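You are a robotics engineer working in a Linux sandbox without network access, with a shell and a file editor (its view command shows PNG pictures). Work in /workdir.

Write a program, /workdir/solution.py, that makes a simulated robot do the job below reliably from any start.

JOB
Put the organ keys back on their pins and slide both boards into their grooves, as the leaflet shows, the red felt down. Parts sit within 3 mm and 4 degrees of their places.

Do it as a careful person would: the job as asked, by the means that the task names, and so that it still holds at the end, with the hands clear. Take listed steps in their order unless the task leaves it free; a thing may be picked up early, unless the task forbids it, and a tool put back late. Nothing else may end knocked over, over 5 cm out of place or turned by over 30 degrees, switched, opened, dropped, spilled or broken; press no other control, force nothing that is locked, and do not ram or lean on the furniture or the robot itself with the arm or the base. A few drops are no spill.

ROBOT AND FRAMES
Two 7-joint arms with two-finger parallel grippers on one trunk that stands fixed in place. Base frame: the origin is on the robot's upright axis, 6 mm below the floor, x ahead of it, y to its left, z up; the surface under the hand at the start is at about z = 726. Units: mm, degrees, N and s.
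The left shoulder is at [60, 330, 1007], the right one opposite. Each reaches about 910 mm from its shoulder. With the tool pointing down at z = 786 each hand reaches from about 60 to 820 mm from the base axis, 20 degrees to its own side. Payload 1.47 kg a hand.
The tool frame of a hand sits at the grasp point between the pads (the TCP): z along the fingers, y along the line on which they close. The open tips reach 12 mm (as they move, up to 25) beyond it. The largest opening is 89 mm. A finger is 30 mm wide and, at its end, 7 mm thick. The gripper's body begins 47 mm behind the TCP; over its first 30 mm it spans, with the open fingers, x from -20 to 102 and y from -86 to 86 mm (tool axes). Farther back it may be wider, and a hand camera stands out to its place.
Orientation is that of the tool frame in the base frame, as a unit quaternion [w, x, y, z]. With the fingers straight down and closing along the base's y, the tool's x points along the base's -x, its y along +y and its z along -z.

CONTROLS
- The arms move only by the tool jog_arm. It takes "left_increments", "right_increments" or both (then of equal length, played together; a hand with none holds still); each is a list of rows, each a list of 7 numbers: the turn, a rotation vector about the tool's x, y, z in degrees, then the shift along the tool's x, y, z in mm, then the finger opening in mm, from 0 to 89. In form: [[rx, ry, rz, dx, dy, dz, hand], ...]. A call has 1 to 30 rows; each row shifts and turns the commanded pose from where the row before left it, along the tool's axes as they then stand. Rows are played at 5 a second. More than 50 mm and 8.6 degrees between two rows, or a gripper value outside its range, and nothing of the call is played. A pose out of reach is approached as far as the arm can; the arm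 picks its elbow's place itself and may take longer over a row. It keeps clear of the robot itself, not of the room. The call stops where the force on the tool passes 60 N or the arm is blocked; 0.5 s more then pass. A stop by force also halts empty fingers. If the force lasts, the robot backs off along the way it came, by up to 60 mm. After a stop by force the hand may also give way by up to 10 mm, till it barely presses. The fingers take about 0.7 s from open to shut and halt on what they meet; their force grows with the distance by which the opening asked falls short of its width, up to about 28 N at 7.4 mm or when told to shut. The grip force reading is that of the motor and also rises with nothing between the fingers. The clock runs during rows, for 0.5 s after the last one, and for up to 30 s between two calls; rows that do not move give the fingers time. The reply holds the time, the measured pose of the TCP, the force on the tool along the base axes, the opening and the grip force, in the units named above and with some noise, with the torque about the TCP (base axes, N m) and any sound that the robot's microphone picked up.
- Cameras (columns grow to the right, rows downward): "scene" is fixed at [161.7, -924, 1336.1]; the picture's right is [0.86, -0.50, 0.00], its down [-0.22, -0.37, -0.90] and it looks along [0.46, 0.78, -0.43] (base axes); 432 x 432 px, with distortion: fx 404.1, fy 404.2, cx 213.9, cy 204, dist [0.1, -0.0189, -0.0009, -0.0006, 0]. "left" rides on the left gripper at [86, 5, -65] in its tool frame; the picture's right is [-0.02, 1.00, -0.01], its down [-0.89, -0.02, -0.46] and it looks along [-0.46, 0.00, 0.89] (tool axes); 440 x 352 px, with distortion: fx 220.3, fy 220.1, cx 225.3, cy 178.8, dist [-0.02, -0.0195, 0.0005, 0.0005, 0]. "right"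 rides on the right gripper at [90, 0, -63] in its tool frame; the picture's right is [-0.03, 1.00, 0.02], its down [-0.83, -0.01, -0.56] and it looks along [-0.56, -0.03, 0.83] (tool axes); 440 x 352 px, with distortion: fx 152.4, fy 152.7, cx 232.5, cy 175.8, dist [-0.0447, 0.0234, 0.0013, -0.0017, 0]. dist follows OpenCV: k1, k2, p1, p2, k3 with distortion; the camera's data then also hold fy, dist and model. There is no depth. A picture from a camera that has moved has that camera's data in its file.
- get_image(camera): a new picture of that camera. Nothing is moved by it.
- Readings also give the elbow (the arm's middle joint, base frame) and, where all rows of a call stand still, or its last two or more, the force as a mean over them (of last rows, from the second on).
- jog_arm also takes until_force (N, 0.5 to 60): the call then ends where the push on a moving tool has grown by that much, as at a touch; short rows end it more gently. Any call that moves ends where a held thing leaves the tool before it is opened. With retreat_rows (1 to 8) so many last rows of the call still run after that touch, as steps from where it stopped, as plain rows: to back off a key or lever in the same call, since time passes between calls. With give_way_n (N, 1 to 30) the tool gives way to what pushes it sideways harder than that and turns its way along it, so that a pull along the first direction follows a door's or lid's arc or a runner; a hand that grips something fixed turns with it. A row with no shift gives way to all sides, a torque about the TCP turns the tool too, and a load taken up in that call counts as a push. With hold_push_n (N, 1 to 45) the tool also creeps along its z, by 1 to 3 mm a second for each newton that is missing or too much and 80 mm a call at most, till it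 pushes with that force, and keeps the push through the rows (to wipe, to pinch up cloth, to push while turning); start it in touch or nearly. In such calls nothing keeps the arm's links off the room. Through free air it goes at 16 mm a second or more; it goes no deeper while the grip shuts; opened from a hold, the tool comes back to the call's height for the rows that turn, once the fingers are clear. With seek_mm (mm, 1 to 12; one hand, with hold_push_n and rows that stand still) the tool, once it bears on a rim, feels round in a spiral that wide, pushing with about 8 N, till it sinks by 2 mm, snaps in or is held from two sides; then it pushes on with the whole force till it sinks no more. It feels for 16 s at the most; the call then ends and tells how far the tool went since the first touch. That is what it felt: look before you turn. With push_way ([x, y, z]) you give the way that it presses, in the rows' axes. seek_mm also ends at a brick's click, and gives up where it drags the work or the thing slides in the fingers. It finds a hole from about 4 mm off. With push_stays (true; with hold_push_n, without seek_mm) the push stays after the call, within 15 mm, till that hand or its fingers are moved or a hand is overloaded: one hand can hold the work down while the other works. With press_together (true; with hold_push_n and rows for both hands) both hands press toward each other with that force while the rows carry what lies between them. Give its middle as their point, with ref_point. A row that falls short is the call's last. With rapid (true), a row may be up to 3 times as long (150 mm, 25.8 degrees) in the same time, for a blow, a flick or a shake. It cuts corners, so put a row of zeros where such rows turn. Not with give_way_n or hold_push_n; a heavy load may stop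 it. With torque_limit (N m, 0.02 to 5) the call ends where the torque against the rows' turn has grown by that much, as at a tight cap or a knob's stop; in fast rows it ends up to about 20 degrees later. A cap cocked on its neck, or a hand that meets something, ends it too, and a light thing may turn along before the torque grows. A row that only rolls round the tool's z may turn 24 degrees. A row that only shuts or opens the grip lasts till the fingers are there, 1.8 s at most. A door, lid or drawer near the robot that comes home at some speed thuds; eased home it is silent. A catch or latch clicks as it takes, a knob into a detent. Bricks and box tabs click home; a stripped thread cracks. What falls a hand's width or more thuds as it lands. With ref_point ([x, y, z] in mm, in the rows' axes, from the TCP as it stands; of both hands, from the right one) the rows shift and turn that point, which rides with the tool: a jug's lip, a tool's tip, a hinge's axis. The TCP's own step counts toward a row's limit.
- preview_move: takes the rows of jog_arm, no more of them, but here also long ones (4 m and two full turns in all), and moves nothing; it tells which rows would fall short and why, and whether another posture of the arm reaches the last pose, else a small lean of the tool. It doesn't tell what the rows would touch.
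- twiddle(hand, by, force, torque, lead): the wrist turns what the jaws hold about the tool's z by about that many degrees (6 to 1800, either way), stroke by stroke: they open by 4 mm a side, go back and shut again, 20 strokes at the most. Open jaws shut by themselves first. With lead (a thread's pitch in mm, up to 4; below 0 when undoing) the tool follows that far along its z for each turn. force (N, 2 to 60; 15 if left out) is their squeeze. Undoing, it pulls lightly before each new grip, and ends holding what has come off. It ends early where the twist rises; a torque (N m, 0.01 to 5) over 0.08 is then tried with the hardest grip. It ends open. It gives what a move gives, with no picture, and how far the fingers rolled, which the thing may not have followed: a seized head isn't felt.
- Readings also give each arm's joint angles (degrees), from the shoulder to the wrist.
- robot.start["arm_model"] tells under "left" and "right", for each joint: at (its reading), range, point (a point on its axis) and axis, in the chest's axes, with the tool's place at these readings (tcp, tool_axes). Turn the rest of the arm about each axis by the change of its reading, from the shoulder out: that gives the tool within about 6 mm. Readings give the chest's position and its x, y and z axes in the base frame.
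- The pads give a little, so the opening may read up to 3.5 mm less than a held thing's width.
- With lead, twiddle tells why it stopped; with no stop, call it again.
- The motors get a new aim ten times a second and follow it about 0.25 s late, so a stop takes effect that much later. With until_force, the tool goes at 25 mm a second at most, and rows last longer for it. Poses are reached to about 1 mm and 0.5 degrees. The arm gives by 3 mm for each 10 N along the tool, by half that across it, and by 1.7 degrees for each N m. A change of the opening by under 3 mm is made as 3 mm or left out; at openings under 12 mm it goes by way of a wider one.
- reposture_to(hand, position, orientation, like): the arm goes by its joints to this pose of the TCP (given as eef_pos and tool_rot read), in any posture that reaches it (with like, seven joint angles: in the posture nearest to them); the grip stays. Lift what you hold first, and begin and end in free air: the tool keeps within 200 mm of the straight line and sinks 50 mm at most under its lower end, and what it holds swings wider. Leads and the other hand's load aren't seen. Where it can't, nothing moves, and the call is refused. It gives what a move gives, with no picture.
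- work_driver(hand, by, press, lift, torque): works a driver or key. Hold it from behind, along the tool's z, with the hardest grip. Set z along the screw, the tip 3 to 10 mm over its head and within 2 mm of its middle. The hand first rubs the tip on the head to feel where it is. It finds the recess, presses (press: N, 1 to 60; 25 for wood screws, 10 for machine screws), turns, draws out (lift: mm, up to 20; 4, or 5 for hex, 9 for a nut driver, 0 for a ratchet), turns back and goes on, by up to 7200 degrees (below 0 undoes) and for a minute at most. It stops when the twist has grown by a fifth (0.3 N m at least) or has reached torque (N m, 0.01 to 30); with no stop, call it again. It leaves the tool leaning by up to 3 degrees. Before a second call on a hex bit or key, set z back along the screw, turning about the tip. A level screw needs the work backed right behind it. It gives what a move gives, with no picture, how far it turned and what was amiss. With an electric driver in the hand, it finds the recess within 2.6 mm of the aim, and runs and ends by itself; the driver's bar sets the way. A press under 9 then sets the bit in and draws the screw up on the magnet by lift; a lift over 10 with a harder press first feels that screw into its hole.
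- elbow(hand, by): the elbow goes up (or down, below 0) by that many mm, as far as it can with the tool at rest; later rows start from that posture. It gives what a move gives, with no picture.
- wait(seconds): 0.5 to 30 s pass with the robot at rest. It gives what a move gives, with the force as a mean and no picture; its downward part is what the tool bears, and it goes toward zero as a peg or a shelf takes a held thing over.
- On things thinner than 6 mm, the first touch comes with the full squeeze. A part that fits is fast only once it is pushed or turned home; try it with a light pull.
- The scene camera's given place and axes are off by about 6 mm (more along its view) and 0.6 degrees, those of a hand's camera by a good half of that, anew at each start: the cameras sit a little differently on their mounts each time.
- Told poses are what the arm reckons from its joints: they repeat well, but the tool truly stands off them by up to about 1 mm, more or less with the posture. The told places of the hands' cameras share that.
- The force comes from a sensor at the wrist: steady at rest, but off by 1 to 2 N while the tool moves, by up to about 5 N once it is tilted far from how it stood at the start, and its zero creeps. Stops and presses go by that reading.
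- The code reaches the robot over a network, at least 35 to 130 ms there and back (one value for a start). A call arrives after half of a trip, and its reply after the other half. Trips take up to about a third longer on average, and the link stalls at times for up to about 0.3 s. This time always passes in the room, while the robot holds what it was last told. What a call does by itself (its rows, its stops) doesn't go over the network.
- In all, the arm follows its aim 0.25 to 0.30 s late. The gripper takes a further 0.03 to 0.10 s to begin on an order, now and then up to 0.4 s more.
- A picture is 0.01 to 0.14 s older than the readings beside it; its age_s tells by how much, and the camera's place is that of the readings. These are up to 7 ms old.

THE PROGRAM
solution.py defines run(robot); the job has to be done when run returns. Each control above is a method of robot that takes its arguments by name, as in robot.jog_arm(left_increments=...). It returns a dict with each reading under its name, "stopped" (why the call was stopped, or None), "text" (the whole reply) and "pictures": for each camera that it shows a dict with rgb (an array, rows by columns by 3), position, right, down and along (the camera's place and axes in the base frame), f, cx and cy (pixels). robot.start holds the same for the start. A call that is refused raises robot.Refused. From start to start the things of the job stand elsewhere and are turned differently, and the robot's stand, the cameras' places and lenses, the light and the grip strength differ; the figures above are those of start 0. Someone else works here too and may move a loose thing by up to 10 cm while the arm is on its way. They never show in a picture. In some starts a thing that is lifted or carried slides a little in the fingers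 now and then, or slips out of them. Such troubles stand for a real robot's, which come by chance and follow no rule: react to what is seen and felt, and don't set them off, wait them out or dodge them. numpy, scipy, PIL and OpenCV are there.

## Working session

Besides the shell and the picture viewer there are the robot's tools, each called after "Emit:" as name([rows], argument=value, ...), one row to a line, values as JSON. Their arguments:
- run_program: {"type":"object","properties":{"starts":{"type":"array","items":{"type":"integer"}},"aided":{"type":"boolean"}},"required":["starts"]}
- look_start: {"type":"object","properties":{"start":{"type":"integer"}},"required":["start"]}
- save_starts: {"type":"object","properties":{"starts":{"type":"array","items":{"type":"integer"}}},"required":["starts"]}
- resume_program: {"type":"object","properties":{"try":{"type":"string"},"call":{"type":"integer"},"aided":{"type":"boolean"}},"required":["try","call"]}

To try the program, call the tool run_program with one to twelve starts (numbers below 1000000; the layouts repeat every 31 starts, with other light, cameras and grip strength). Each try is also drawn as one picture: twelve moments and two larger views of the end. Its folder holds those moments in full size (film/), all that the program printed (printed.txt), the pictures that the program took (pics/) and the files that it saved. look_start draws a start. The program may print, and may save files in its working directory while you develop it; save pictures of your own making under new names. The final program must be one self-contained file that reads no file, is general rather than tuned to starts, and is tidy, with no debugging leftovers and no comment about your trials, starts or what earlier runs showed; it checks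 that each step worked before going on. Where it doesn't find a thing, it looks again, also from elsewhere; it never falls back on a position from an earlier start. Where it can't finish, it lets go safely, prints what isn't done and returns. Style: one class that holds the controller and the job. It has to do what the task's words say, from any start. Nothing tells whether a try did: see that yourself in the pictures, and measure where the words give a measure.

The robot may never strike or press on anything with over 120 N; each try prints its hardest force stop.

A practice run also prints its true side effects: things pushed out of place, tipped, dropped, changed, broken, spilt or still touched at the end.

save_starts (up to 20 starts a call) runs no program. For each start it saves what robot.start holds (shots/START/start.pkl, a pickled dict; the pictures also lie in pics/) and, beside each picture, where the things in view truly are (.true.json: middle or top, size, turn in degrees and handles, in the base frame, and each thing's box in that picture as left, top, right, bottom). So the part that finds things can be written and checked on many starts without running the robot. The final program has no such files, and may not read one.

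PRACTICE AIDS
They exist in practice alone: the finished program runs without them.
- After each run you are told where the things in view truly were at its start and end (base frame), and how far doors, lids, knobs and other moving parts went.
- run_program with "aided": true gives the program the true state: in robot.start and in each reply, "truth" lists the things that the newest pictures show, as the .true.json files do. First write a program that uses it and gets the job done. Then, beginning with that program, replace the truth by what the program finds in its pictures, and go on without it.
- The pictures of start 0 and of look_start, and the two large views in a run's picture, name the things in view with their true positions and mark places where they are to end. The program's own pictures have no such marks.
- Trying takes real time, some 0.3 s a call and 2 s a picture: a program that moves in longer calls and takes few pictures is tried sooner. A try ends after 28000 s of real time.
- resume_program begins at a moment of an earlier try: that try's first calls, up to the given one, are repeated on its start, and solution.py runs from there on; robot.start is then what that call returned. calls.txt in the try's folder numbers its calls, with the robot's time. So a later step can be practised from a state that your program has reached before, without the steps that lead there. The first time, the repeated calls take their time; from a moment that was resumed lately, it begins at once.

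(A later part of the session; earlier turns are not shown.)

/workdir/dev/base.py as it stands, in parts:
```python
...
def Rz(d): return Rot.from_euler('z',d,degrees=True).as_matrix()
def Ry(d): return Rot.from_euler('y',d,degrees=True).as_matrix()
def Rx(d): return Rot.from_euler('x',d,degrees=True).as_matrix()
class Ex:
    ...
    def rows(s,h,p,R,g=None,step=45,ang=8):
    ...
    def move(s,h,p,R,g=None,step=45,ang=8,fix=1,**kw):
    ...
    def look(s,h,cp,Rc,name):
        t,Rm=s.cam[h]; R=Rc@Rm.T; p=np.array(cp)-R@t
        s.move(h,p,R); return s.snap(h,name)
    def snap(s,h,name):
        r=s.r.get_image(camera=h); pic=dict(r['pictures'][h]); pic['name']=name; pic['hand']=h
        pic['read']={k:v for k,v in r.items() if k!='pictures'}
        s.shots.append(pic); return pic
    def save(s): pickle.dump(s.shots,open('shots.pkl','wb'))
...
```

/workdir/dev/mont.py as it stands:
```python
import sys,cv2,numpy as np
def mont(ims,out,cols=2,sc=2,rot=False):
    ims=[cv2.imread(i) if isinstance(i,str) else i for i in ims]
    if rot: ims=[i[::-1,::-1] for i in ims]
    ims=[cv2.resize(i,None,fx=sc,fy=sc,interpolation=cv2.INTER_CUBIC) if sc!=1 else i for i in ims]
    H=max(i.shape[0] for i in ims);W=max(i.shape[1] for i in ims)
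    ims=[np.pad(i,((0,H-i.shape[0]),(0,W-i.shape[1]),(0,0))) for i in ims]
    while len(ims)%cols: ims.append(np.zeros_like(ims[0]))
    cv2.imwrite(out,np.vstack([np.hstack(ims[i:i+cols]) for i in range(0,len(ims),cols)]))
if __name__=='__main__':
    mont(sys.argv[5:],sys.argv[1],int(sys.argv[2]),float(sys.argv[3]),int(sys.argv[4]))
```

```bash
cd /workdir; cat > dev/lay.py <<'EOF'
import pickle,json,numpy as np,cv2,os
def things(s):
    out={}
    for c in('scene','left','right'):
        for x in json.load(open(f'shots/{s}/pics/000_{c}.true.json'))['things']:
            out[(x['name'],tuple(x['centre']))]=x
    return list(out.values())
if __name__=='__main__':
  ims=[]
  for s in sorted(map(int,os.listdir('shots'))):
    T=things(s); fr=[t for t in T if t['name']=='key frame'][0]
    far=max(T,key=lambda t:np.hypot(t['centre'][0]-60,abs(t['centre'][1])-330))
    print(s,len(T),fr['centre'],fr['size'],fr['yaw'],fr['foot_top_z'][0],'tilts',set(t['tilt'] for t in T),far['name'],far['centre'],round(np.hypot(far['centre'][0]-60,abs(far['centre'][1])-330)), set(t['name'] for t in T)-{'key frame','white organ key','black organ key','low front board','felted stop board'})
    im=np.full((260,440,3),255,np.uint8); k=1/3
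    P=lambda x,y:(int((660-y)*k*16),int((1050-x)*k*16))
    for sy in(330,-330): cv2.circle(im,P(60,sy),int(710*k*16),(200,200,200),1,16,4)
    for t in T:
        a=np.radians(t['yaw']);u=np.array([np.cos(a),np.sin(a)]);v=np.array([-u[1],u[0]]);c=np.array(t['centre'][:2])
        pts=[P(*(c+i*u*t['size'][0]/2+j*v*t['size'][1]/2)) for i,j in((1,1),(1,-1),(-1,-1),(-1,1))]
        col={'k':(0,100,0),'w':(200,0,0),'b':(0,0,0),'l':(0,150,255),'f':(0,0,255)}[t['name'][0]]
        cv2.polylines(im,[np.array(pts)],1,col,1,16,4)
        if 'organ' in t['name']: cv2.circle(im,P(*(c-v*t['size'][1]*.45)),40,col,-1,16,4)
    cv2.putText(im,str(s),(5,20),0,.6,(0,0,0)); ims.append(im)
  from mont import mont
  mont(ims,'tmp/a.png',4,1)
EOF
python3 dev/lay.py
```

```text
0 16 [617.0, -38.0, 763.0] [226.0, 274.0, 74.0] -101.0 726.0 tilts {0} black organ key [821.0, 218.0, 747.0] 769 set()
1 16 [663.0, -70.0, 755.0] [213.0, 258.0, 70.0] -93.0 720.0 tilts {0} felted stop board [904.0, 215.0, 744.0] 852 set()
2 16 [616.0, 8.0, 760.0] [214.0, 260.0, 70.0] -84.0 725.0 tilts {0} black organ key [883.0, -255.0, 745.0] 826 set()
3 16 [623.0, -21.0, 752.0] [209.0, 253.0, 68.0] -99.0 718.0 tilts {0} black organ key [811.0, -300.0, 737.0] 752 set()
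4 16 [677.0, 49.0, 759.0] [218.0, 265.0, 71.0] -99.0 723.0 tilts {0} felted stop board [915.0, 279.0, 746.0] 857 set()
5 16 [601.0, -62.0, 751.0] [235.0, 284.0, 77.0] -73.0 713.0 tilts {0} black organ key [829.0, -334.0, 734.0] 769 set()
6 16 [720.0, -7.0, 756.0] [219.0, 265.0, 72.0] -93.0 720.0 tilts {0} black organ key [859.0, 282.0, 740.0] 800 set()
7 16 [662.0, 13.0, 756.0] [215.0, 261.0, 70.0] -96.0 721.0 tilts {0} felted stop board [770.0, 276.0, 744.0] 712 set()
8 16 [695.0, -79.0, 746.0] [221.0, 268.0, 72.0] -91.0 710.0 tilts {0} black organ key [834.0, 239.0, 730.0] 779 set()
9 16 [659.0, -55.0, 759.0] [238.0, 288.0, 78.0] -80.0 720.0 tilts {0} black organ key [847.0, -339.0, 741.0] 787 set()
10 16 [707.0, 23.0, 760.0] [213.0, 259.0, 70.0] -89.0 725.0 tilts {0} black organ key [878.0, -258.0, 745.0] 821 set()
11 16 [640.0, 43.0, 756.0] [225.0, 272.0, 74.0] -101.0 719.0 tilts {0} black organ key [876.0, 255.0, 740.0] 819 set()
12 16 [628.0, 50.0, 750.0] [239.0, 289.0, 78.0] -89.0 711.0 tilts {0} white organ key [776.0, 321.0, 727.0] 716 set()
13 16 [687.0, -31.0, 758.0] [237.0, 287.0, 78.0] -84.0 719.0 tilts {0} black organ key [881.0, -305.0, 740.0] 821 set()
14 16 [614.0, -94.0, 761.0] [212.0, 257.0, 69.0] -90.0 726.0 tilts {0} black organ key [776.0, 191.0, 746.0] 729 set()
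15 16 [643.0, -53.0, 759.0] [237.0, 288.0, 78.0] -90.0 720.0 tilts {0} black organ key [793.0, 277.0, 741.0] 735 set()
16 16 [608.0, -41.0, 765.0] [218.0, 265.0, 72.0] -91.0 729.0 tilts {0} felted stop board [789.0, -362.0, 753.0] 730 set()
17 16 [655.0, -140.0, 761.0] [239.0, 290.0, 78.0] -103.0 722.0 tilts {0} felted stop board [871.0, 138.0, 746.0] 833 set()
18 16 [696.0, -32.0, 756.0] [239.0, 290.0, 78.0] -83.0 717.0 tilts {0} black organ key [846.0, -302.0, 739.0] 786 set()
19 16 [672.0, -119.0, 749.0] [209.0, 253.0, 68.0] -84.0 715.0 tilts {0} black organ key [858.0, -413.0, 735.0] 802 set()
20 16 [688.0, 56.0, 753.0] [228.0, 276.0, 75.0] -83.0 716.0 tilts {0} black organ key [861.0, -216.0, 737.0] 809 set()
31 16 [617.0, -38.0, 763.0] [226.0, 274.0, 74.0] -101.0 726.0 tilts {0} black organ key [821.0, 218.0, 747.0] 769 set()
32 16 [663.0, -70.0, 755.0] [213.0, 258.0, 70.0] -93.0 720.0 tilts {0} felted stop board [904.0, 215.0, 744.0] 852 set()
35 16 [677.0, 49.0, 759.0] [218.0, 265.0, 71.0] -99.0 723.0 tilts {0} felted stop board [915.0, 279.0, 746.0] 857 set()
62 16 [617.0, -38.0, 763.0] [226.0, 274.0, 74.0] -101.0 726.0 tilts {0} black organ key [821.0, 218.0, 747.0] 769 set()
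66 16 [677.0, 49.0, 759.0] [218.0, 265.0, 71.0] -99.0 723.0 tilts {0} felted stop board [915.0, 279.0, 746.0] 857 set()
```

View /workdir/tmp/a.png

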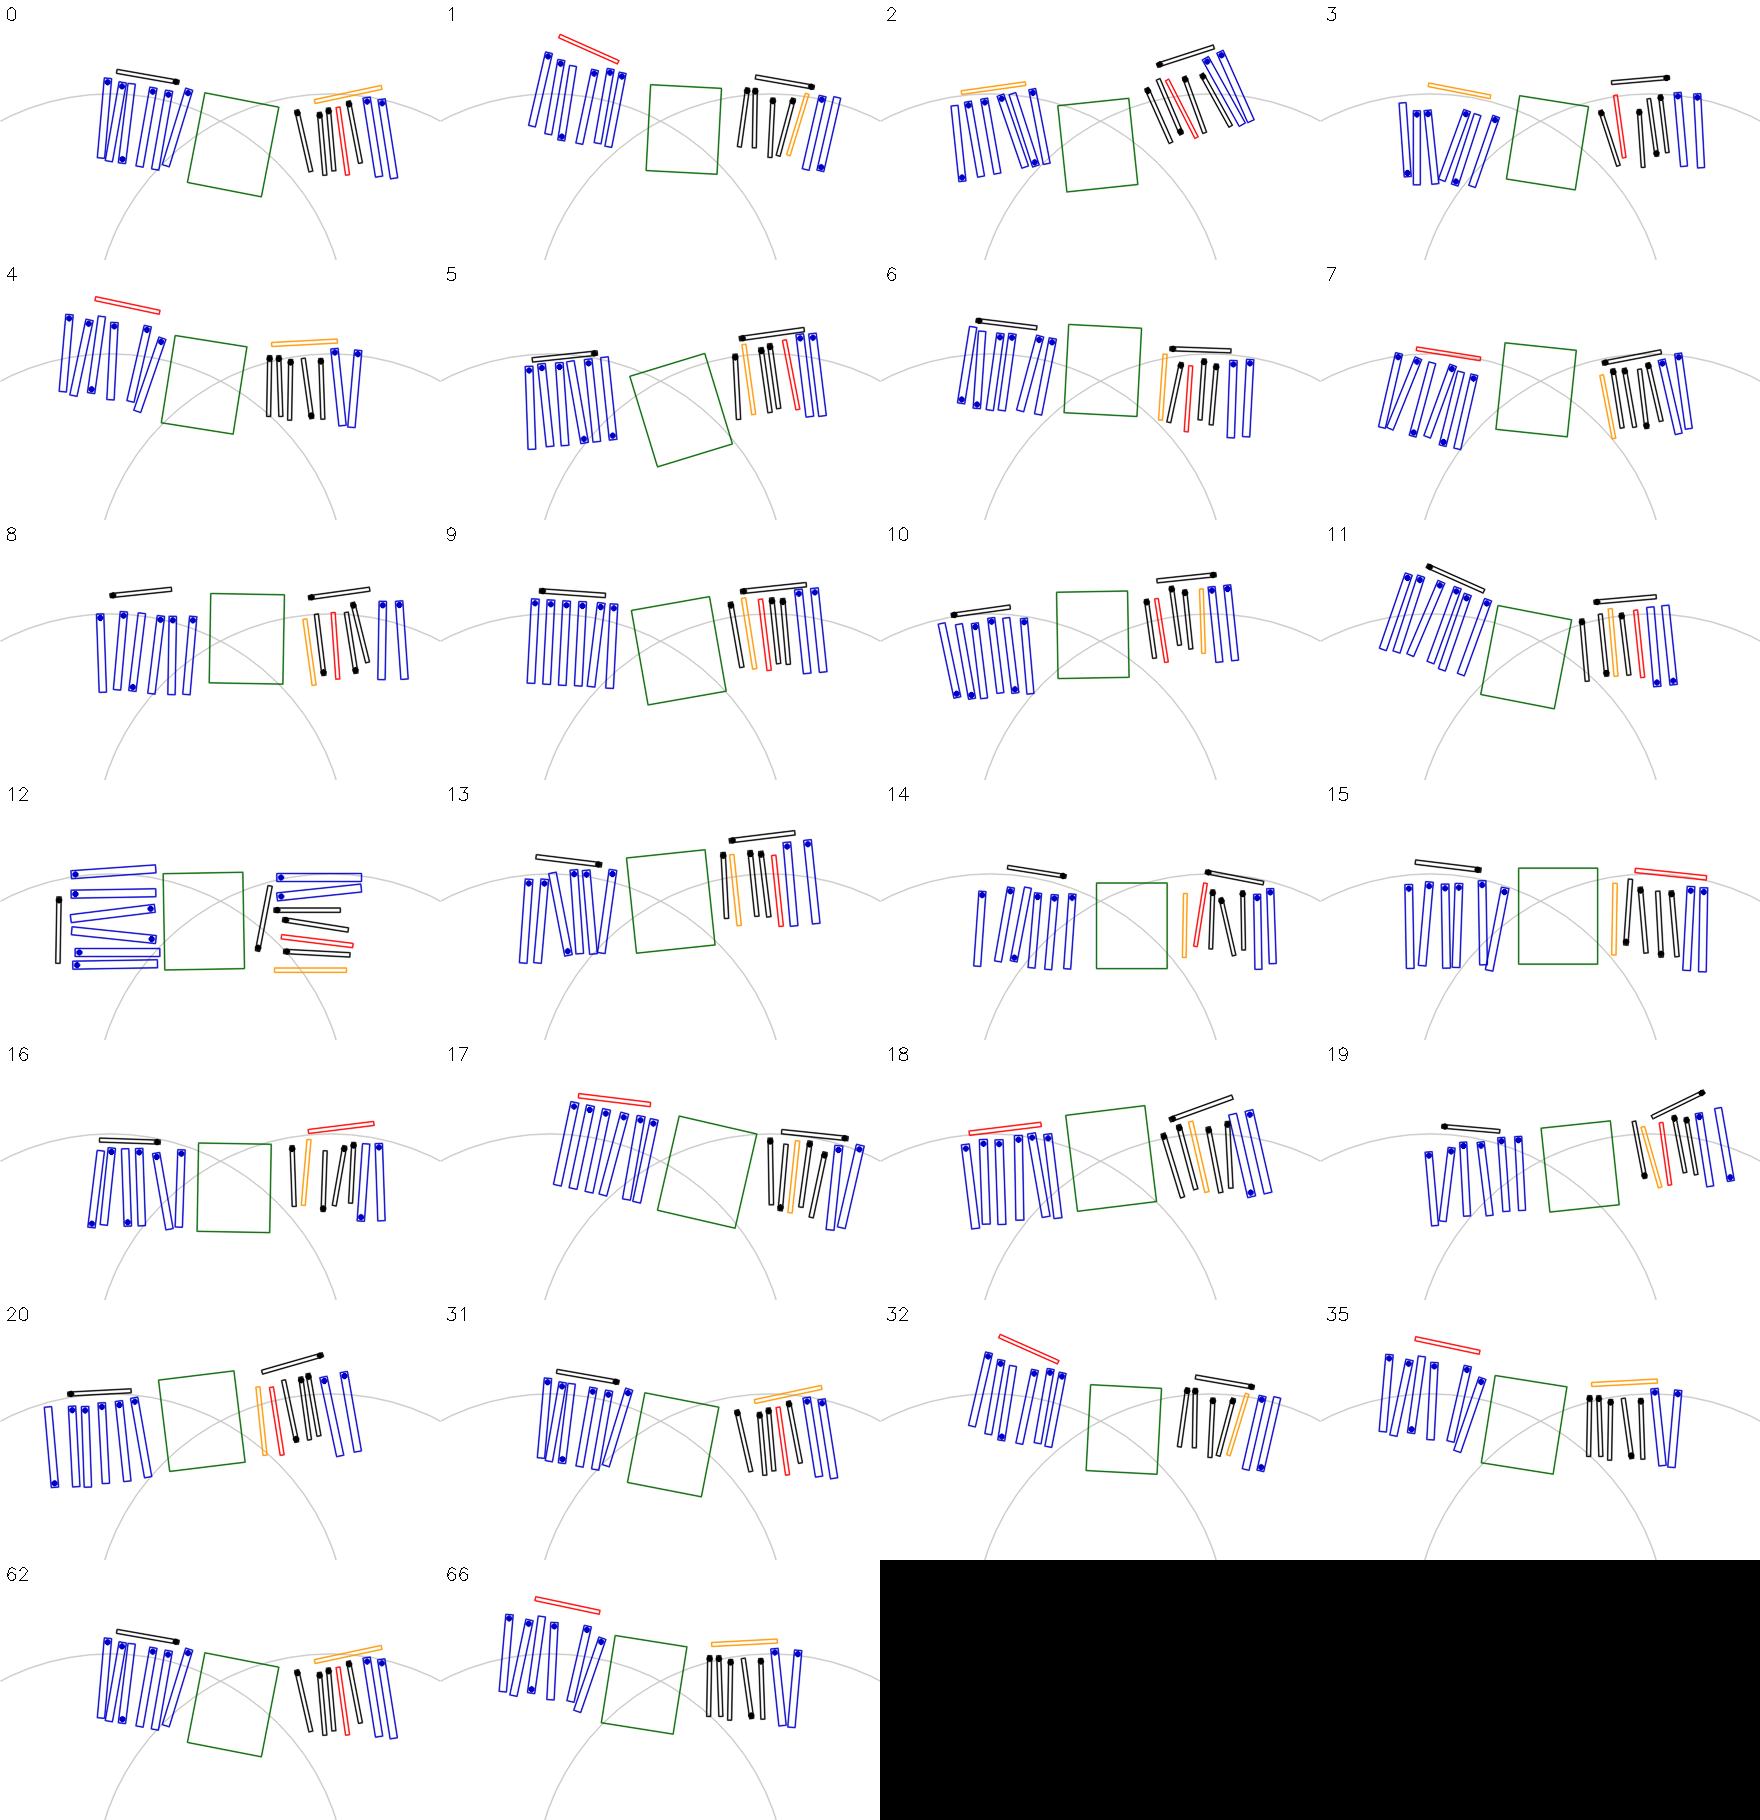

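```bash
cd /workdir; cat >> dev/base.py <<'EOF'
class Arm:
    def __init__(s,start,h):
        m=start['arm_model'][h]; s.m=m
        s.c=np.array(start['chest position']); s.A=np.array(start['chest axes']).T
        s.at=np.array(m['at']); s.P=np.array(m['point'])@s.A.T+s.c; s.ax=np.array(m['axis'])@s.A.T
        s.ax/=np.linalg.norm(s.ax,axis=1)[:,None]
        s.tcp=s.A@m['tcp']+s.c; s.R=s.A@np.array(m['tool_axes']).T; s.rng=np.array(m['range'])
    def fk(s,q,full=False):
        R=np.eye(3);t=np.zeros(3);P=[];A=[]
        for i in range(7):
            P.append(R@s.P[i]+t);A.append(R@s.ax[i])
            Ri=Rot.from_rotvec(s.ax[i]*np.radians(q[i]-s.at[i])).as_matrix()
            t=t+R@(s.P[i]-Ri@s.P[i]);R=R@Ri
        if full: return R@s.tcp+t,R@s.R,np.array(P),np.array(A)
        return R@s.tcp+t,R@s.R
    def ik(s,p,R,q0):
        from scipy.optimize import least_squares
        def f(q):
            a,B=s.fk(q); return np.r_[a-p,5*Rot.from_matrix(B@R.T).as_rotvec(degrees=True),.01*(q-q0)]
        r=least_squares(f,q0,bounds=s.rng.T); return r.x,np.linalg.norm(r.fun[:6])
def toolR(yaw,pitch=0,roll=0):
    # yaw: heading of tool x (camera side); pitch: fingers lean toward tool x
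    return Rz(yaw)@Rx(roll)@Ry(-pitch)@np.diag([1.,-1,-1])
def camF(pitch,yaw=0):
    # camera on far side; pitch 0 looks straight down, + looks toward heading
    return Rz(yaw)@Ry(-pitch)@np.array([[0,-1,0],[-1,0,0],[0,0,-1.]]).T
EOF
cat > tmp/t.py <<'EOF'
import sys; sys.path.insert(0,'dev')
from base import *
np.set_printoptions(precision=1,suppress=True)
d=pickle.load(open('shots/0/start.pkl','rb'))
for h in('left','right'):
    a=Arm(d,h)
    p,R,P,A=a.fk(np.zeros(7),True); print(p,R,P,A,sep='\n')
    for q4 in (-3,10,20,23,30,40,50,60): print(q4,np.linalg.norm(np.diff(a.fk([0,0,0,q4,0,0,0],True)[2][[0,4]],axis=0)))
    sg=1 if h=='left' else -1
    print(a.ik(np.array([500,sg*300,1000]),toolR(0,25),np.array([0,20,0,100,0,50,0.])))
print(Arm(d,'left').fk([165.2, -59.2, -115.7, 43.4, -45.6, 107.7, -153.8]))
import os
for s in sorted(map(int,os.listdir('shots'))):
    d=pickle.load(open(f'shots/{s}/start.pkl','rb'))
    o=[s]
    for h in('left','right'):
        q=d[h+'_tool_rot'];R=Rot.from_quat([*q[1:],q[0]]).as_matrix();pc=d['pictures'][h]
        o+=[np.round(d[h+'_eef_pos']),np.round(d[h+'_joint angles']).astype(int),np.round(R.T@(pc['position']-d[h+'_eef_pos'])),round(np.degrees(np.arcsin(-(R.T@pc['along'])[0]))),round(pc['f'])]
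    print(*o)
EOF
python3 tmp/t.py
```

```text
[ -41.   330.1 1889.3]
[[-1. -0. -0.]
 [ 0. -1.  0.]
 [-0.  0.  1.]]
[[  60.1  330.1 1006.9]
 [  60.1  330.1 1006.9]
 [  60.1  330.1 1299.9]
 [ 112.6  330.1 1299.9]
 [  35.1  330.1 1642.5]
 [  35.1  330.1 1642.5]
 [ -40.9  330.1 1739.5]]
[[ 0.  0. -1.]
 [ 0.  1.  0.]
 [ 0. -0. -1.]
 [ 0.  1.  0.]
 [ 0. -0. -1.]
 [ 0.  1. -0.]
 [ 0. -0. -1.]]
-3 632.5238111348016
10 644.8409863484158
20 648.7185394323551
23 648.9260171949452
30 647.6926939201188
40 641.7714185068163
50 631.0007296731105
60 615.4644241013286
(array([  1.1, -23.2,   3.3, 143.4,  -1. ,  34.9,   5.1]), np.float64(0.002373881151979294))
[ -40.9 -330.  1889.2]
[[-1.  0. -0.]
 [-0. -1.  0.]
 [-0.  0.  1.]]
[[  60.1 -329.9 1006.9]
 [  60.1 -329.9 1006.9]
 [  60.  -329.9 1299.9]
 [ 112.6 -329.9 1299.9]
 [  35.1 -329.9 1642.4]
 [  35.1 -329.9 1642.4]
 [ -40.9 -329.9 1739.4]]
[[ 0.  0.  1.]
 [ 0.  1.  0.]
 [-0.  0.  1.]
 [ 0.  1. -0.]
 [-0.  0.  1.]
 [ 0.  1. -0.]
 [-0.  0.  1.]]
-3 632.3927714381091
10 644.7088824829343
20 648.5866205924905
23 648.7943245856591
30 647.5618345005944
40 641.6424840859225
50 630.8745673999886
60 615.3418528980314
(array([  1.1, -23.2,   3.3, 143.4,  -1. ,  34.9,   5.1]), np.float64(0.0023734275677890606))
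(array([672.2, 238.1, 969.8]), array([[-1. , -0. , -0.2],
       [-0. ,  1. , -0. ],
       [ 0.2, -0. , -1. ]]))
0 [ 449.  290. 1031.] [  87  -46  -59  121  -38   88 -140] [ 88.   3. -64.] 27 220 [ 447. -118.  989.] [  34   -6   -5  120    0   66 -151] [ 89.  -1. -63.] 34 152
1 [455. 211. 977.] [  80  -22  -56  127  -20   67 -147] [ 86.   4. -64.] 30 147 [ 430. -172. 1047.] [  66  -19  -36  119  -12   77 -146] [ 92.  -4. -66.] 33 230
2 [ 430.  243. 1021.] [  72  -31  -48  126  -23   77 -146] [ 95.   0. -68.] 27 178 [ 458. -659.  990.] [-26   8 -15 103   2  69 139] [ 92.  -1. -69.] 35 149
3 [471. 252. 974.] [  92  -36  -68  124  -35   74 -141] [ 90.  -7. -66.] 32 171 [ 445. -125. 1061.] [  42   -9  -13  110   -2   78 -150] [ 86.  -6. -66.] 35 226
4 [ 461.  307. 1042.] [-70 -34  58 119  29  83 158] [ 94.   4. -62.] 36 172 [ 454.  -90. 1030.] [  26   -4    5  110    0   73 -149] [ 89.   0. -66.] 27 230
5 [ 372.  120. 1070.] [  58  -21  -20  120   -7   80 -139] [ 88.  -2. -68.] 33 163 [ 462. -271. 1026.] [  88  -39  -62  120  -34   83 -142] [ 87.  -1. -68.] 27 229
6 [ 344.  613. 1000.] [-39 -14  -5 127  -1  68 136] [ 93.   3. -67.] 32 173 [ 438. -149. 1041.] [  66  -15  -36  117   -9   75 -147] [ 90.  -3. -64.] 33 208
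7 [ 396.  292. 1061.] [  67  -42  -42  126  -26   88 -146] [ 93.  -4. -65.] 29 163 [ 381.  -90. 1067.] [  48  -16   -9  116   -2   79 -141] [ 87.   3. -69.] 31 164
8 [ 435.  161. 1013.] [  50  -14  -23  123   -6   70 -151] [ 98.  -2. -68.] 31 170 [ 455. -279.  993.] [  80  -34  -60  126  -30   75 -147] [ 86.   4. -66.] 27 141
9 [ 438.  149. 1047.] [  49  -13  -21  116   -5   76 -150] [ 92.  -2. -63.] 29 155 [ 436. -156. 1059.] [  66  -16  -35  115   -9   78 -147] [ 83.  -0. -63.] 29 158
10 [447. 292. 989.] [  85  -45  -62  127  -39   81 -140] [ 95.   2. -67.] 29 164 [ 583. -203.  982.] [ -45   30   72   98  -29   75 -146] [ 84.   1. -64.] 28 170
11 [ 427.  178. 1075.] [  73  -22  -41  115  -15   82 -144] [ 92.  -4. -68.] 31 183 [ 582. -246.  986.] [ -53   29   76  100  -29   75 -151] [ 86.  -2. -68.] 30 152
12 [ 410.  214. 1072.] [  82  -36  -46  119  -25   87 -138] [ 94.  -3. -66.] 31 140 [ 429. -173. 1072.] [  66  -19  -36  115  -11   81 -147] [ 86.   2. -66.] 29 184
13 [ 436.  154. 1023.] [  39  -12  -13  120   -3   72 -152] [ 94.  -0. -63.] 27 175 [ 353. -603. 1005.] [-37 -15  -5 126  -1  69 138] [ 88.   4. -68.] 32 156
14 [ 367.  135. 1079.] [  44  -23   -9  120   -4   82 -144] [ 91.   1. -67.] 27 188 [ 488. -285.  988.] [  91  -35  -70  120  -34   76 -146] [ 92.   5. -67.] 35 176
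15 [ 462.  269. 1003.] [  90  -42  -64  123  -37   81 -140] [ 95.  -3. -65.] 30 160 [ 429. -176. 1059.] [  66  -20  -36  118  -12   79 -147] [ 88.   1. -69.] 28 162
16 [ 431.  168. 1059.] [  52  -16  -25  117   -7   78 -150] [ 88.  -8. -63.] 35 154 [ 430. -171. 1038.] [  66  -19  -37  120  -12   76 -146] [ 86.  -6. -67.] 30 161
17 [ 436.  156. 1010.] [  39  -12  -13  122   -3   70 -153] [ 89.   1. -64.] 33 153 [ 613. -247.  979.] [ -44   34   69   92  -32   77 -151] [ 88.  -1. -67.] 36 154
18 [ 416.  204. 1037.] [  71  -28  -42  124  -19   78 -143] [ 94.  -7. -62.] 36 159 [ 446. -125.  993.] [  40   -7  -12  121   -2   67 -151] [ 89.  -4. -64.] 31 220
19 [ 377.  105. 1070.] [  50  -18  -12  118   -4   80 -141] [ 93.  -2. -62.] 35 188 [ 319. -636. 1047.] [-43 -15  -6 120  -2  76 132] [ 94.   4. -63.] 32 178
20 [ 467.  350. 1040.] [-74 -30  57 118  25  80 155] [ 91.   3. -64.] 33 160 [ 439. -146. 1057.] [  66  -14  -35  114   -8   78 -147] [ 84.   3. -64.] 26 150
31 [ 416.  203. 1084.] [  57  -23  -30  117  -11   84 -150] [ 87.  -7. -67.] 33 189 [ 443. -133. 1054.] [  58  -11  -28  113   -5   77 -148] [ 95.  -4. -67.] 30 172
32 [ 428.  175. 1040.] [  73  -22  -43  120  -15   77 -144] [ 88.   1. -67.] 28 161 [ 437. -154. 1007.] [  66  -15  -38  122  -10   70 -147] [ 95.  -2. -67.] 35 157
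35 [ 508.  418. 1067.] [-63  -7  49 105   5  79 164] [ 88.  -1. -68.] 30 156 [ 498. -603. 1000.] [ -5   9 -29 102   5  70 145] [ 90.   5. -69.] 32 172
62 [ 450.  286. 1004.] [  86  -45  -61  125  -39   83 -140] [ 95.  -1. -67.] 26 165 [ 426. -181. 1046.] [  66  -21  -37  120  -13   77 -146] [ 88.  -2. -66.] 35 164
66 [ 376.  270. 1082.] [  70  -44  -39  124  -26   92 -141] [ 88.   4. -63.] 29 201 [ 447. -118. 1034.] [  36   -7   -6  114   -1   73 -151] [ 88.   5. -63.] 28 142
```

```bash
cd /workdir; cat dev/base.py > solution.py; cat >> solution.py <<'EOF'
def quat(R):
    q=Rot.from_matrix(R).as_quat(); return [float(q[3]),*map(float,q[:3])]
def run(robot):
    import time
    e=Ex(robot)
    tr=robot.start['truth']
    fr=[t for t in tr if t['name']=='key frame'][0]
    c=np.array(fr['centre']); yaw=fr['yaw']+90; z=fr['foot_top_z'][0]
    F=lambda x,y,h: np.array([c[0],c[1],z])+Rz(yaw)@np.array([x,y,h])
    for h,sg in(('left',1),('right',-1)):
        a=Arm(robot.start,h); p=np.array([500,sg*330,1000.]);R=toolR(0,20)
        q,_=a.ik(p,R,np.array([0,20,0,100,0,50,0.]))
        e.last=robot.reposture_to(hand=h,position=p.tolist(),orientation=quat(R),like=q.tolist())
        print(q,e.last['text'])
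    h='left'
    e.snap('left','home');e.snap('right','home')
    e.look('right',[640,-370,1030],camF(0),'rtray')
    e.move('right',[450,-450,1000],toolR(0,0))
    e.look(h,[680,240,1030],camF(0),'ltray')
    e.look(h,F(0,0,300),camF(0,yaw),'frame')
    e.look(h,F(70,0,200),camF(0,yaw),'frame')
    e.look(h,F(70,0,170),camF(0,yaw),'frame')
    e.look(h,F(70,0,170),camF(10,yaw),'frame')
    e.look(h,F(0,0,170),camF(20,yaw),'frame')
    e.look(h,F(-100,0,170),camF(0,yaw),'frame')
    e.look(h,F(0,0,260),camF(0,yaw),'frame')
    e.look(h,F(0,150,240),camF(25,yaw-90),'frame')
    e.look(h,F(60,50,210),camF(20,yaw-90),'frame')
    e.look(h,F(0,0,260),camF(0,yaw-90),'frame')
    e.look(h,F(-200,0,200),camF(40,yaw),'frame')
    e.look(h,F(-120,0,170),camF(45,yaw),'frame')
    e.look(h,F(0,0,300),camF(30,yaw),'frame')
    e.move(h,[600,300,900],toolR(0,20))
    for pit in (0,15,30,45):
        e.move(h,[650,330,850],toolR(0,pit))
        e.move(h,[950,330,850],toolR(0,pit),fix=0)
        print(e.last['text'][-600:])
    e.move(h,[650,330,850],toolR(0,20))
    print(robot.preview_move(left_increments=e.rows(h,[950,330,850],toolR(0,20))))
    e.save()
EOF
```

```text
(no output)
```

Emit:
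run_program(starts=[0], aided=true)

```text
start 0: the program ran to its end; ended at 62 s after 50 calls; force stops 0; side effects: none; picture: runs/005_start0/film.png
truly, at the start (base frame, mm): key frame middle [617.0, -38.0, 763.0], turned -101.0 degrees; white organ key middle [686.0, 314.0, 741.0], turned 80.0 degrees; black organ key middle [629.0, -250.0, 747.0], turned 103.0 degrees; white organ key middle [670.0, 222.0, 741.0], turned 80.0 degrees; black organ key middle [620.0, -305.0, 747.0], turned 95.0 degrees; white organ key middle [640.0, -457.0, 741.0], turned 99.0 degrees; white organ key middle [669.0, 129.0, 741.0], turned 73.0 degrees; black organ key middle [633.0, -332.0, 747.0], turned 95.0 degrees; white organ key middle [697.0, 348.0, 741.0], turned 85.0 degrees; black organ key middle [821.0, 218.0, 747.0], turned -10.0 degrees; white organ key middle [661.0, 175.0, 741.0], turned 80.0 degrees; black organ key middle [655.0, -402.0, 747.0], turned 101.0 degrees; white organ key middle [681.0, 281.0, 741.0], turned -97.0 degrees; white organ key middle [635.0, -502.0, 741.0], turned 99.0 degrees; low front board middle [768.0, -383.0, 743.0], turned 102.0 degrees; felted stop board middle [628.0, -367.0, 750.0], turned -172.0 degrees
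truly, at the end (base frame, mm): key frame middle [617.0, -38.0, 763.0], turned -101.0 degrees; white organ key middle [686.0, 314.0, 741.0], turned 80.0 degrees; black organ key middle [629.0, -250.0, 747.0], turned 103.0 degrees; white organ key middle [670.0, 222.0, 741.0], turned 80.0 degrees; black organ key middle [620.0, -305.0, 747.0], turned 95.0 degrees; white organ key middle [640.0, -457.0, 741.0], turned 99.0 degrees; white organ key middle [669.0, 129.0, 741.0], turned 73.0 degrees; black organ key middle [633.0, -332.0, 747.0], turned 95.0 degrees; white organ key middle [697.0, 348.0, 741.0], turned 85.0 degrees; black organ key middle [821.0, 218.0, 747.0], turned -10.0 degrees; white organ key middle [661.0, 175.0, 741.0], turned 80.0 degrees; black organ key middle [655.0, -402.0, 747.0], turned 101.0 degrees; white organ key middle [681.0, 281.0, 741.0], turned -97.0 degrees; white organ key middle [635.0, -502.0, 741.0], turned 99.0 degrees; low front board middle [768.0, -383.0, 743.0], turned 102.0 degrees; felted stop board middle [628.0, -367.0, 750.0], turned -172.0 degrees
fall short': 'row 6, 7 (row 6: the arm is stretched; short by 45.0 mm and 0.0 degrees; no clear posture reaches the last pose from here)', 'truth': [{'name': 'key frame', 'centre': [617.0, -38.0, 763.0], 'size': [226.0, 274.0, 74.0], 'yaw': -101.0, 'tilt': 0, 'foot_top_z': [726.0, 800.0]}, {'name': 'white organ key', 'centre': [686.0, 314.0, 741.0], 'size': [22.0, 240.0, 18.0], 'yaw': 80.0, 'tilt': 0, 'foot_top_z': [732.0, 750.0]}, {'name': 'black organ key', 'centre': [629.0, -250.0, 747.0], 'size': [12.0, 189.0, 29.0], 'yaw': 103.0, 'tilt': 0, 'foot_top_z': [732.0, 761.0]}, {'name': 'white organ key', 'centre': [670.0, 222.0, 741.0], 'size': [22.0, 240.0, 18.0], 'yaw': 80.0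, 'tilt': 0, 'foot_top_z': [732.0, 750.0]}, {'name': 'black organ key', 'centre': [620.0, -305.0, 747.0], 'size': [12.0, 189.0, 29.0], 'yaw': 95.0, 'tilt': 0, 'foot_top_z': [732.0, 761.0]}, {'name': 'white organ key', 'centre': [640.0, -457.0, 741.0], 'size': [22.0, 240.0, 18.0], 'yaw': 99.0, 'tilt': 0, 'foot_top_z': [732.0, 750.0]}, {'name': 'white organ key', 'centre': [669.0, 129.0, 741.0], 'size': [22.0, 240.0, 18.0], 'yaw': 73.0, 'tilt': 0, 'foot_top_z': [732.0, 750.0]}, {'name': 'black organ key', 'centre': [633.0, -332.0, 747.0], 'size': [12.0, 189.0, 29.0], 'yaw': 95.0, 'tilt': 0, 'foot_top_z': [732.0, 761.0]}, {'name': 'white organ key', 'centre': [697.0, 348.0, 741.0], 'size': [22.0, 240.0, 18.0], 'yaw': 85.0, 'tilt': 0, 'foot_top_z': [732.0, 750.0]}, {'name': 'black organ key', 'centre': [821.0, 218.0, 747.0], 'size': [12.0, 189.0, 29.0], 'yaw': -10.0, 'tilt': 0, 'foot_top_z': [732.0, 761.0]}, {'name': 'white organ key', 'centre': [661.0, 175.0, 741.0], 'size': [22.0, 240.0, 18.0], 'yaw': 80.0, 'tilt': 0, 'foot_top_z': [732.0, 750.0]}, {'name': 'black organ key', 'centre': [655.0, -402.0, 747.0], 'size': [12.0, 189.0, 29.0], 'yaw': 101.0, 'tilt': 0, 'foot_top_z': [732.0, 761.0]}, {'name': 'white organ key', 'centre': [681.0, 281.0, 741.0], 'size': [22.0, 240.0, 18.0], 'yaw': -97.0, 'tilt': 0, 'foot_top_z': [732.0, 750.0]}, {'name': 'white organ key', 'centre': [635.0, -502.0, 741.0], 'size': [22.0, 240.0, 18.0], 'yaw': 99.0, 'tilt': 0, 'foot_top_z': [732.0, 750.0]}, {'name': 'low front board', 'centre': [768.0, -383.0, 743.0], 'size': [205.0, 12.0, 22.0], 'yaw': 102.0, 'tilt': 0, 'foot_top_z': [732.0, 754.0]}, {'name': 'felted stop board', 'centre': [628.0, -367.0, 750.0], 'size': [205.0, 12.0, 36.0], 'yaw': -172.0, 'tilt': 0, 'foot_top_z': [732.0, 768.0]}], 'pictures':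 {}}
```

```bash
cd /workdir; R=runs/005_start0; grep -v -E "^(left_|right_|chest|clock)" $R/printed.txt | cut -c1-260; P=($(ls $R/pics/*.png | grep -v 000_)); echo ${#P[@]}; python3 dev/mont.py tmp/a.png 2 2 0 ${P[@]:0:4}; python3 dev/mont.py tmp/b.png 2 2 0 ${P[@]:4:4};  python3 dev/mont.py tmp/c.png 2 2 0 ${P[8]} ${P[11]} ${P[12]} ${P[15]}
```

```text
[ 9.47918074e-03 -2.06992701e+01  5.99881400e-03  1.38905207e+02
 -1.26871735e-03  4.18047320e+01  1.86597144e-02] clock: 3.6
[-1.20994296e-03 -2.06749898e+01  7.28264270e-04  1.38892683e+02
 -6.27962941e-04  4.17894120e+01 -9.40161344e-03] clock: 7.4
move right [ 601.5 -374.7  927.9] err [0.9 0.2 1. ] 0.33 None t 8.8 [] [-1.5, 1.5, -2.5, 137.3, 8.3, 7.5, -13.3]
move right [ 450 -450 1000] err [-1.6  0.1 -0.7] 0.51 None t 10.6 [] [-8.1, -13.6, -8.4, 125.8, -1.8, 67.3, -15.6]
move left [631.5 241.2 932.8] err [0.1 0.9 0.7] 0.34 None t 12.8 [] [2.7, 8.0, 6.6, 123.5, -15.1, 22.3, 23.4]
move left [569.7 -27.6 928.8] err [-1.4  0.1  1.1] 0.25 None t 15.1 [] [24.9, 17.4, 13.4, 110.1, -31.1, 31.9, 50.7]
move left [638.4 -40.9 828.8] err [ 0.2 -1.3  0.1] 0.39 None t 17.2 [] [26.9, 38.0, 8.1, 95.8, -36.7, 25.3, 52.9]
move left [638.4 -40.9 798.8] err [ 1.   0.8 -1.6] 0.27 None t 19.0 [] [28.3, 41.3, 5.7, 95.5, -38.5, 22.2, 55.8]
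move left [638.4 -40.9 798.8] err [-0.7 -0.5  0.6] 0.27 None t 19.8 [] [28.5, 40.9, 5.7, 95.8, -38.5, 22.3, 55.9]
move left [655.7 -44.3 791.9] err [-0.2  0.2 -0.5] 0.42 None t 21.1 [] [39.8, 43.9, -10.7, 96.3, -51.6, 8.8, 73.7]
move left [605.2 -34.5 788.1] err [-0.1  1.1  0.5] 0.43 None t 22.5 [] [81.3, 60.1, -62.9, 105.5, -69.1, -19.7, 121.8]
move left [471.5  -8.5 798.8] err [ 0.7 -1.6 -1.6] 0.38 None t 24.8 [] [53.2, 20.1, -15.3, 130.1, -52.2, 10.1, 80.5]
move left [471.5  -8.5 798.8] err [-0.8  0.4  1.1] 0.23 None t 26.4 [] [52.4, 19.3, -14.3, 130.5, -50.8, 10.8, 78.8]
move left [569.7 -27.6 888.8] err [ 0.4  0.5 -0.4] 0.35 None t 27.8 [] [37.8, 20.8, -1.2, 112.0, -27.1, 25.3, 49.5]
move left [647.4 111.8 857.4] err [-0.3 -0.5  1.5] 0.52 None t 30.9 [] [-42.2, 73.3, 72.6, 88.2, -17.2, 56.0, -83.8]
move left [689.   11.5 828.1] err [-0.2  0.4 -0.3] 0.29 None t 32.3 [] [-19.6, 77.1, 66.2, 67.0, -18.8, 56.6, -80.0]
move left [627.4   9.3 888.8] err [-0.2 -0.7  0.7] 0.48 None t 33.8 [] [-21.2, 55.5, 63.6, 84.9, -25.9, 56.2, -61.7]
move left [445.8  -3.5 820.4] err [0.6 1.5 1.6] 0.48 None t 37.2 [] [37.0, 47.4, 27.8, 134.9, 49.9, -81.1, -13.8]
move left [445.8  -3.5 820.4] err [-0.4 -0.  -0.6] 0.27 None t 38.0 [] [37.4, 48.3, 27.5, 134.4, 49.6, -81.9, -13.4]
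move left [533.3 -20.5 793. ] err [ 0.   0.7 -0.7] 0.6 None t 39.4 [] [37.7, 58.2, 18.8, 117.2, 41.3, -77.4, -15.7]
move left [623.7 -38.1 917.6] err [-1.1 -0.8 -0.4] 0.29 None t 40.9 [] [35.5, 37.6, 18.3, 101.2, 73.2, -41.1, -54.0]
move left [600 300 900] err [ 1.  -0.3  1.1] 0.19 None t 44.0 [] [-25.7, 34.9, 46.8, 90.2, 141.2, -49.1, -146.9]
move left [650 330 850] err [-10.1  -6.1   8.7] 3.44 None t 45.5 [] [-7.8, 71.6, 47.1, 28.9, 135.2, -84.7, -167.0]
move left [650 330 850] err [-9.4 -4.3  9.3] 3.56 None t 47.1 [] [-7.7, 71.9, 47.2, 27.9, 134.9, -85.0, -167.4]
move left [950 330 850] err [-308.4   -4.9    9.5] 3.67 None t 48.1 [] [-7.0, 72.7, 47.8, 25.9, 134.2, -85.6, -168.1]
8, 327.0, 1060.1]
left hand out of reach, approached as far as the arm can: row 1 (row 1: the arm is stretched; short by 43.0 mm and 1.0 degrees)
left joints allow a turn about the tool's z of: [10.0, -340.0]
move left [650 330 850] err [ 0.6  0.  -0.4] 0.21 None t 49.3 [] [-20.9, 54.1, 45.5, 67.3, 136.0, -58.8, -154.5]
move left [950 330 850] err [-2.561e+02 -1.000e-01 -3.000e-01] 0.46 None t 50.5 [] [-7.8, 73.0, 48.9, 26.2, 131.0, -74.0, -168.1]
.0, 1059.1]
left hand out of reach, approached as far as the arm can: row 2 (row 2: the arm is stretched; short by 42.0 mm and 0.0 degrees)
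left joints allow a turn about the tool's z of: [10.0, -340.0]
move left [650 330 850] err [ 0.4  0.2 -0.3] 0.25 None t 52.6 [] [-26.5, 38.6, 44.0, 95.7, 124.7, -34.0, -134.4]
move left [950 330 850] err [-1.89e+02 -1.00e-01  1.00e-01] 0.23 None t 54.2 [] [-8.7, 73.9, 54.4, 28.4, 120.3, -59.9, -163.7]
32.0, 1058.9]
left hand out of reach, approached as far as the arm can: row 3 (row 3: the arm is stretched; short by 18.0 mm and 0.0 degrees)
left joints allow a turn about the tool's z of: [10.0, -340.0]
move left [650 330 850] err [ 0.  -0.2  1.3] 0.26 None t 55.9 [] [25.5, 24.3, -20.6, 113.7, 140.5, 1.7, -129.8]
move left [950 330 850] err [-16.1  -1.2  -1.6] 0.12 None t 58.5 [] [8.8, 84.1, -38.4, 25.6, 49.5, 31.6, -13.5]
6.0]
left hand out of reach, approached as far as the arm can: row 7 (row 7: the arm is stretched; short by 16.0 mm and 0.0 degrees)
left joints allow a turn about the tool's z of: [170.0, -190.0]
move left [650 330 850] err [0.3 0.9 1. ] 0.04 None t 61.5 [] [47.2, 30.7, -49.4, 115.6, 45.5, 29.6, -31.4]
{'stopped': None, 'text': 'left hand would fall short: row 6, 7 (row 6: the arm is stretched; short by 45.0 mm and 0.0 degrees; no clear posture reaches the last pose from here)', 'left hand would fall short': 'row 6, 7 (row 6: the arm is stretched; short by 4
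17
```

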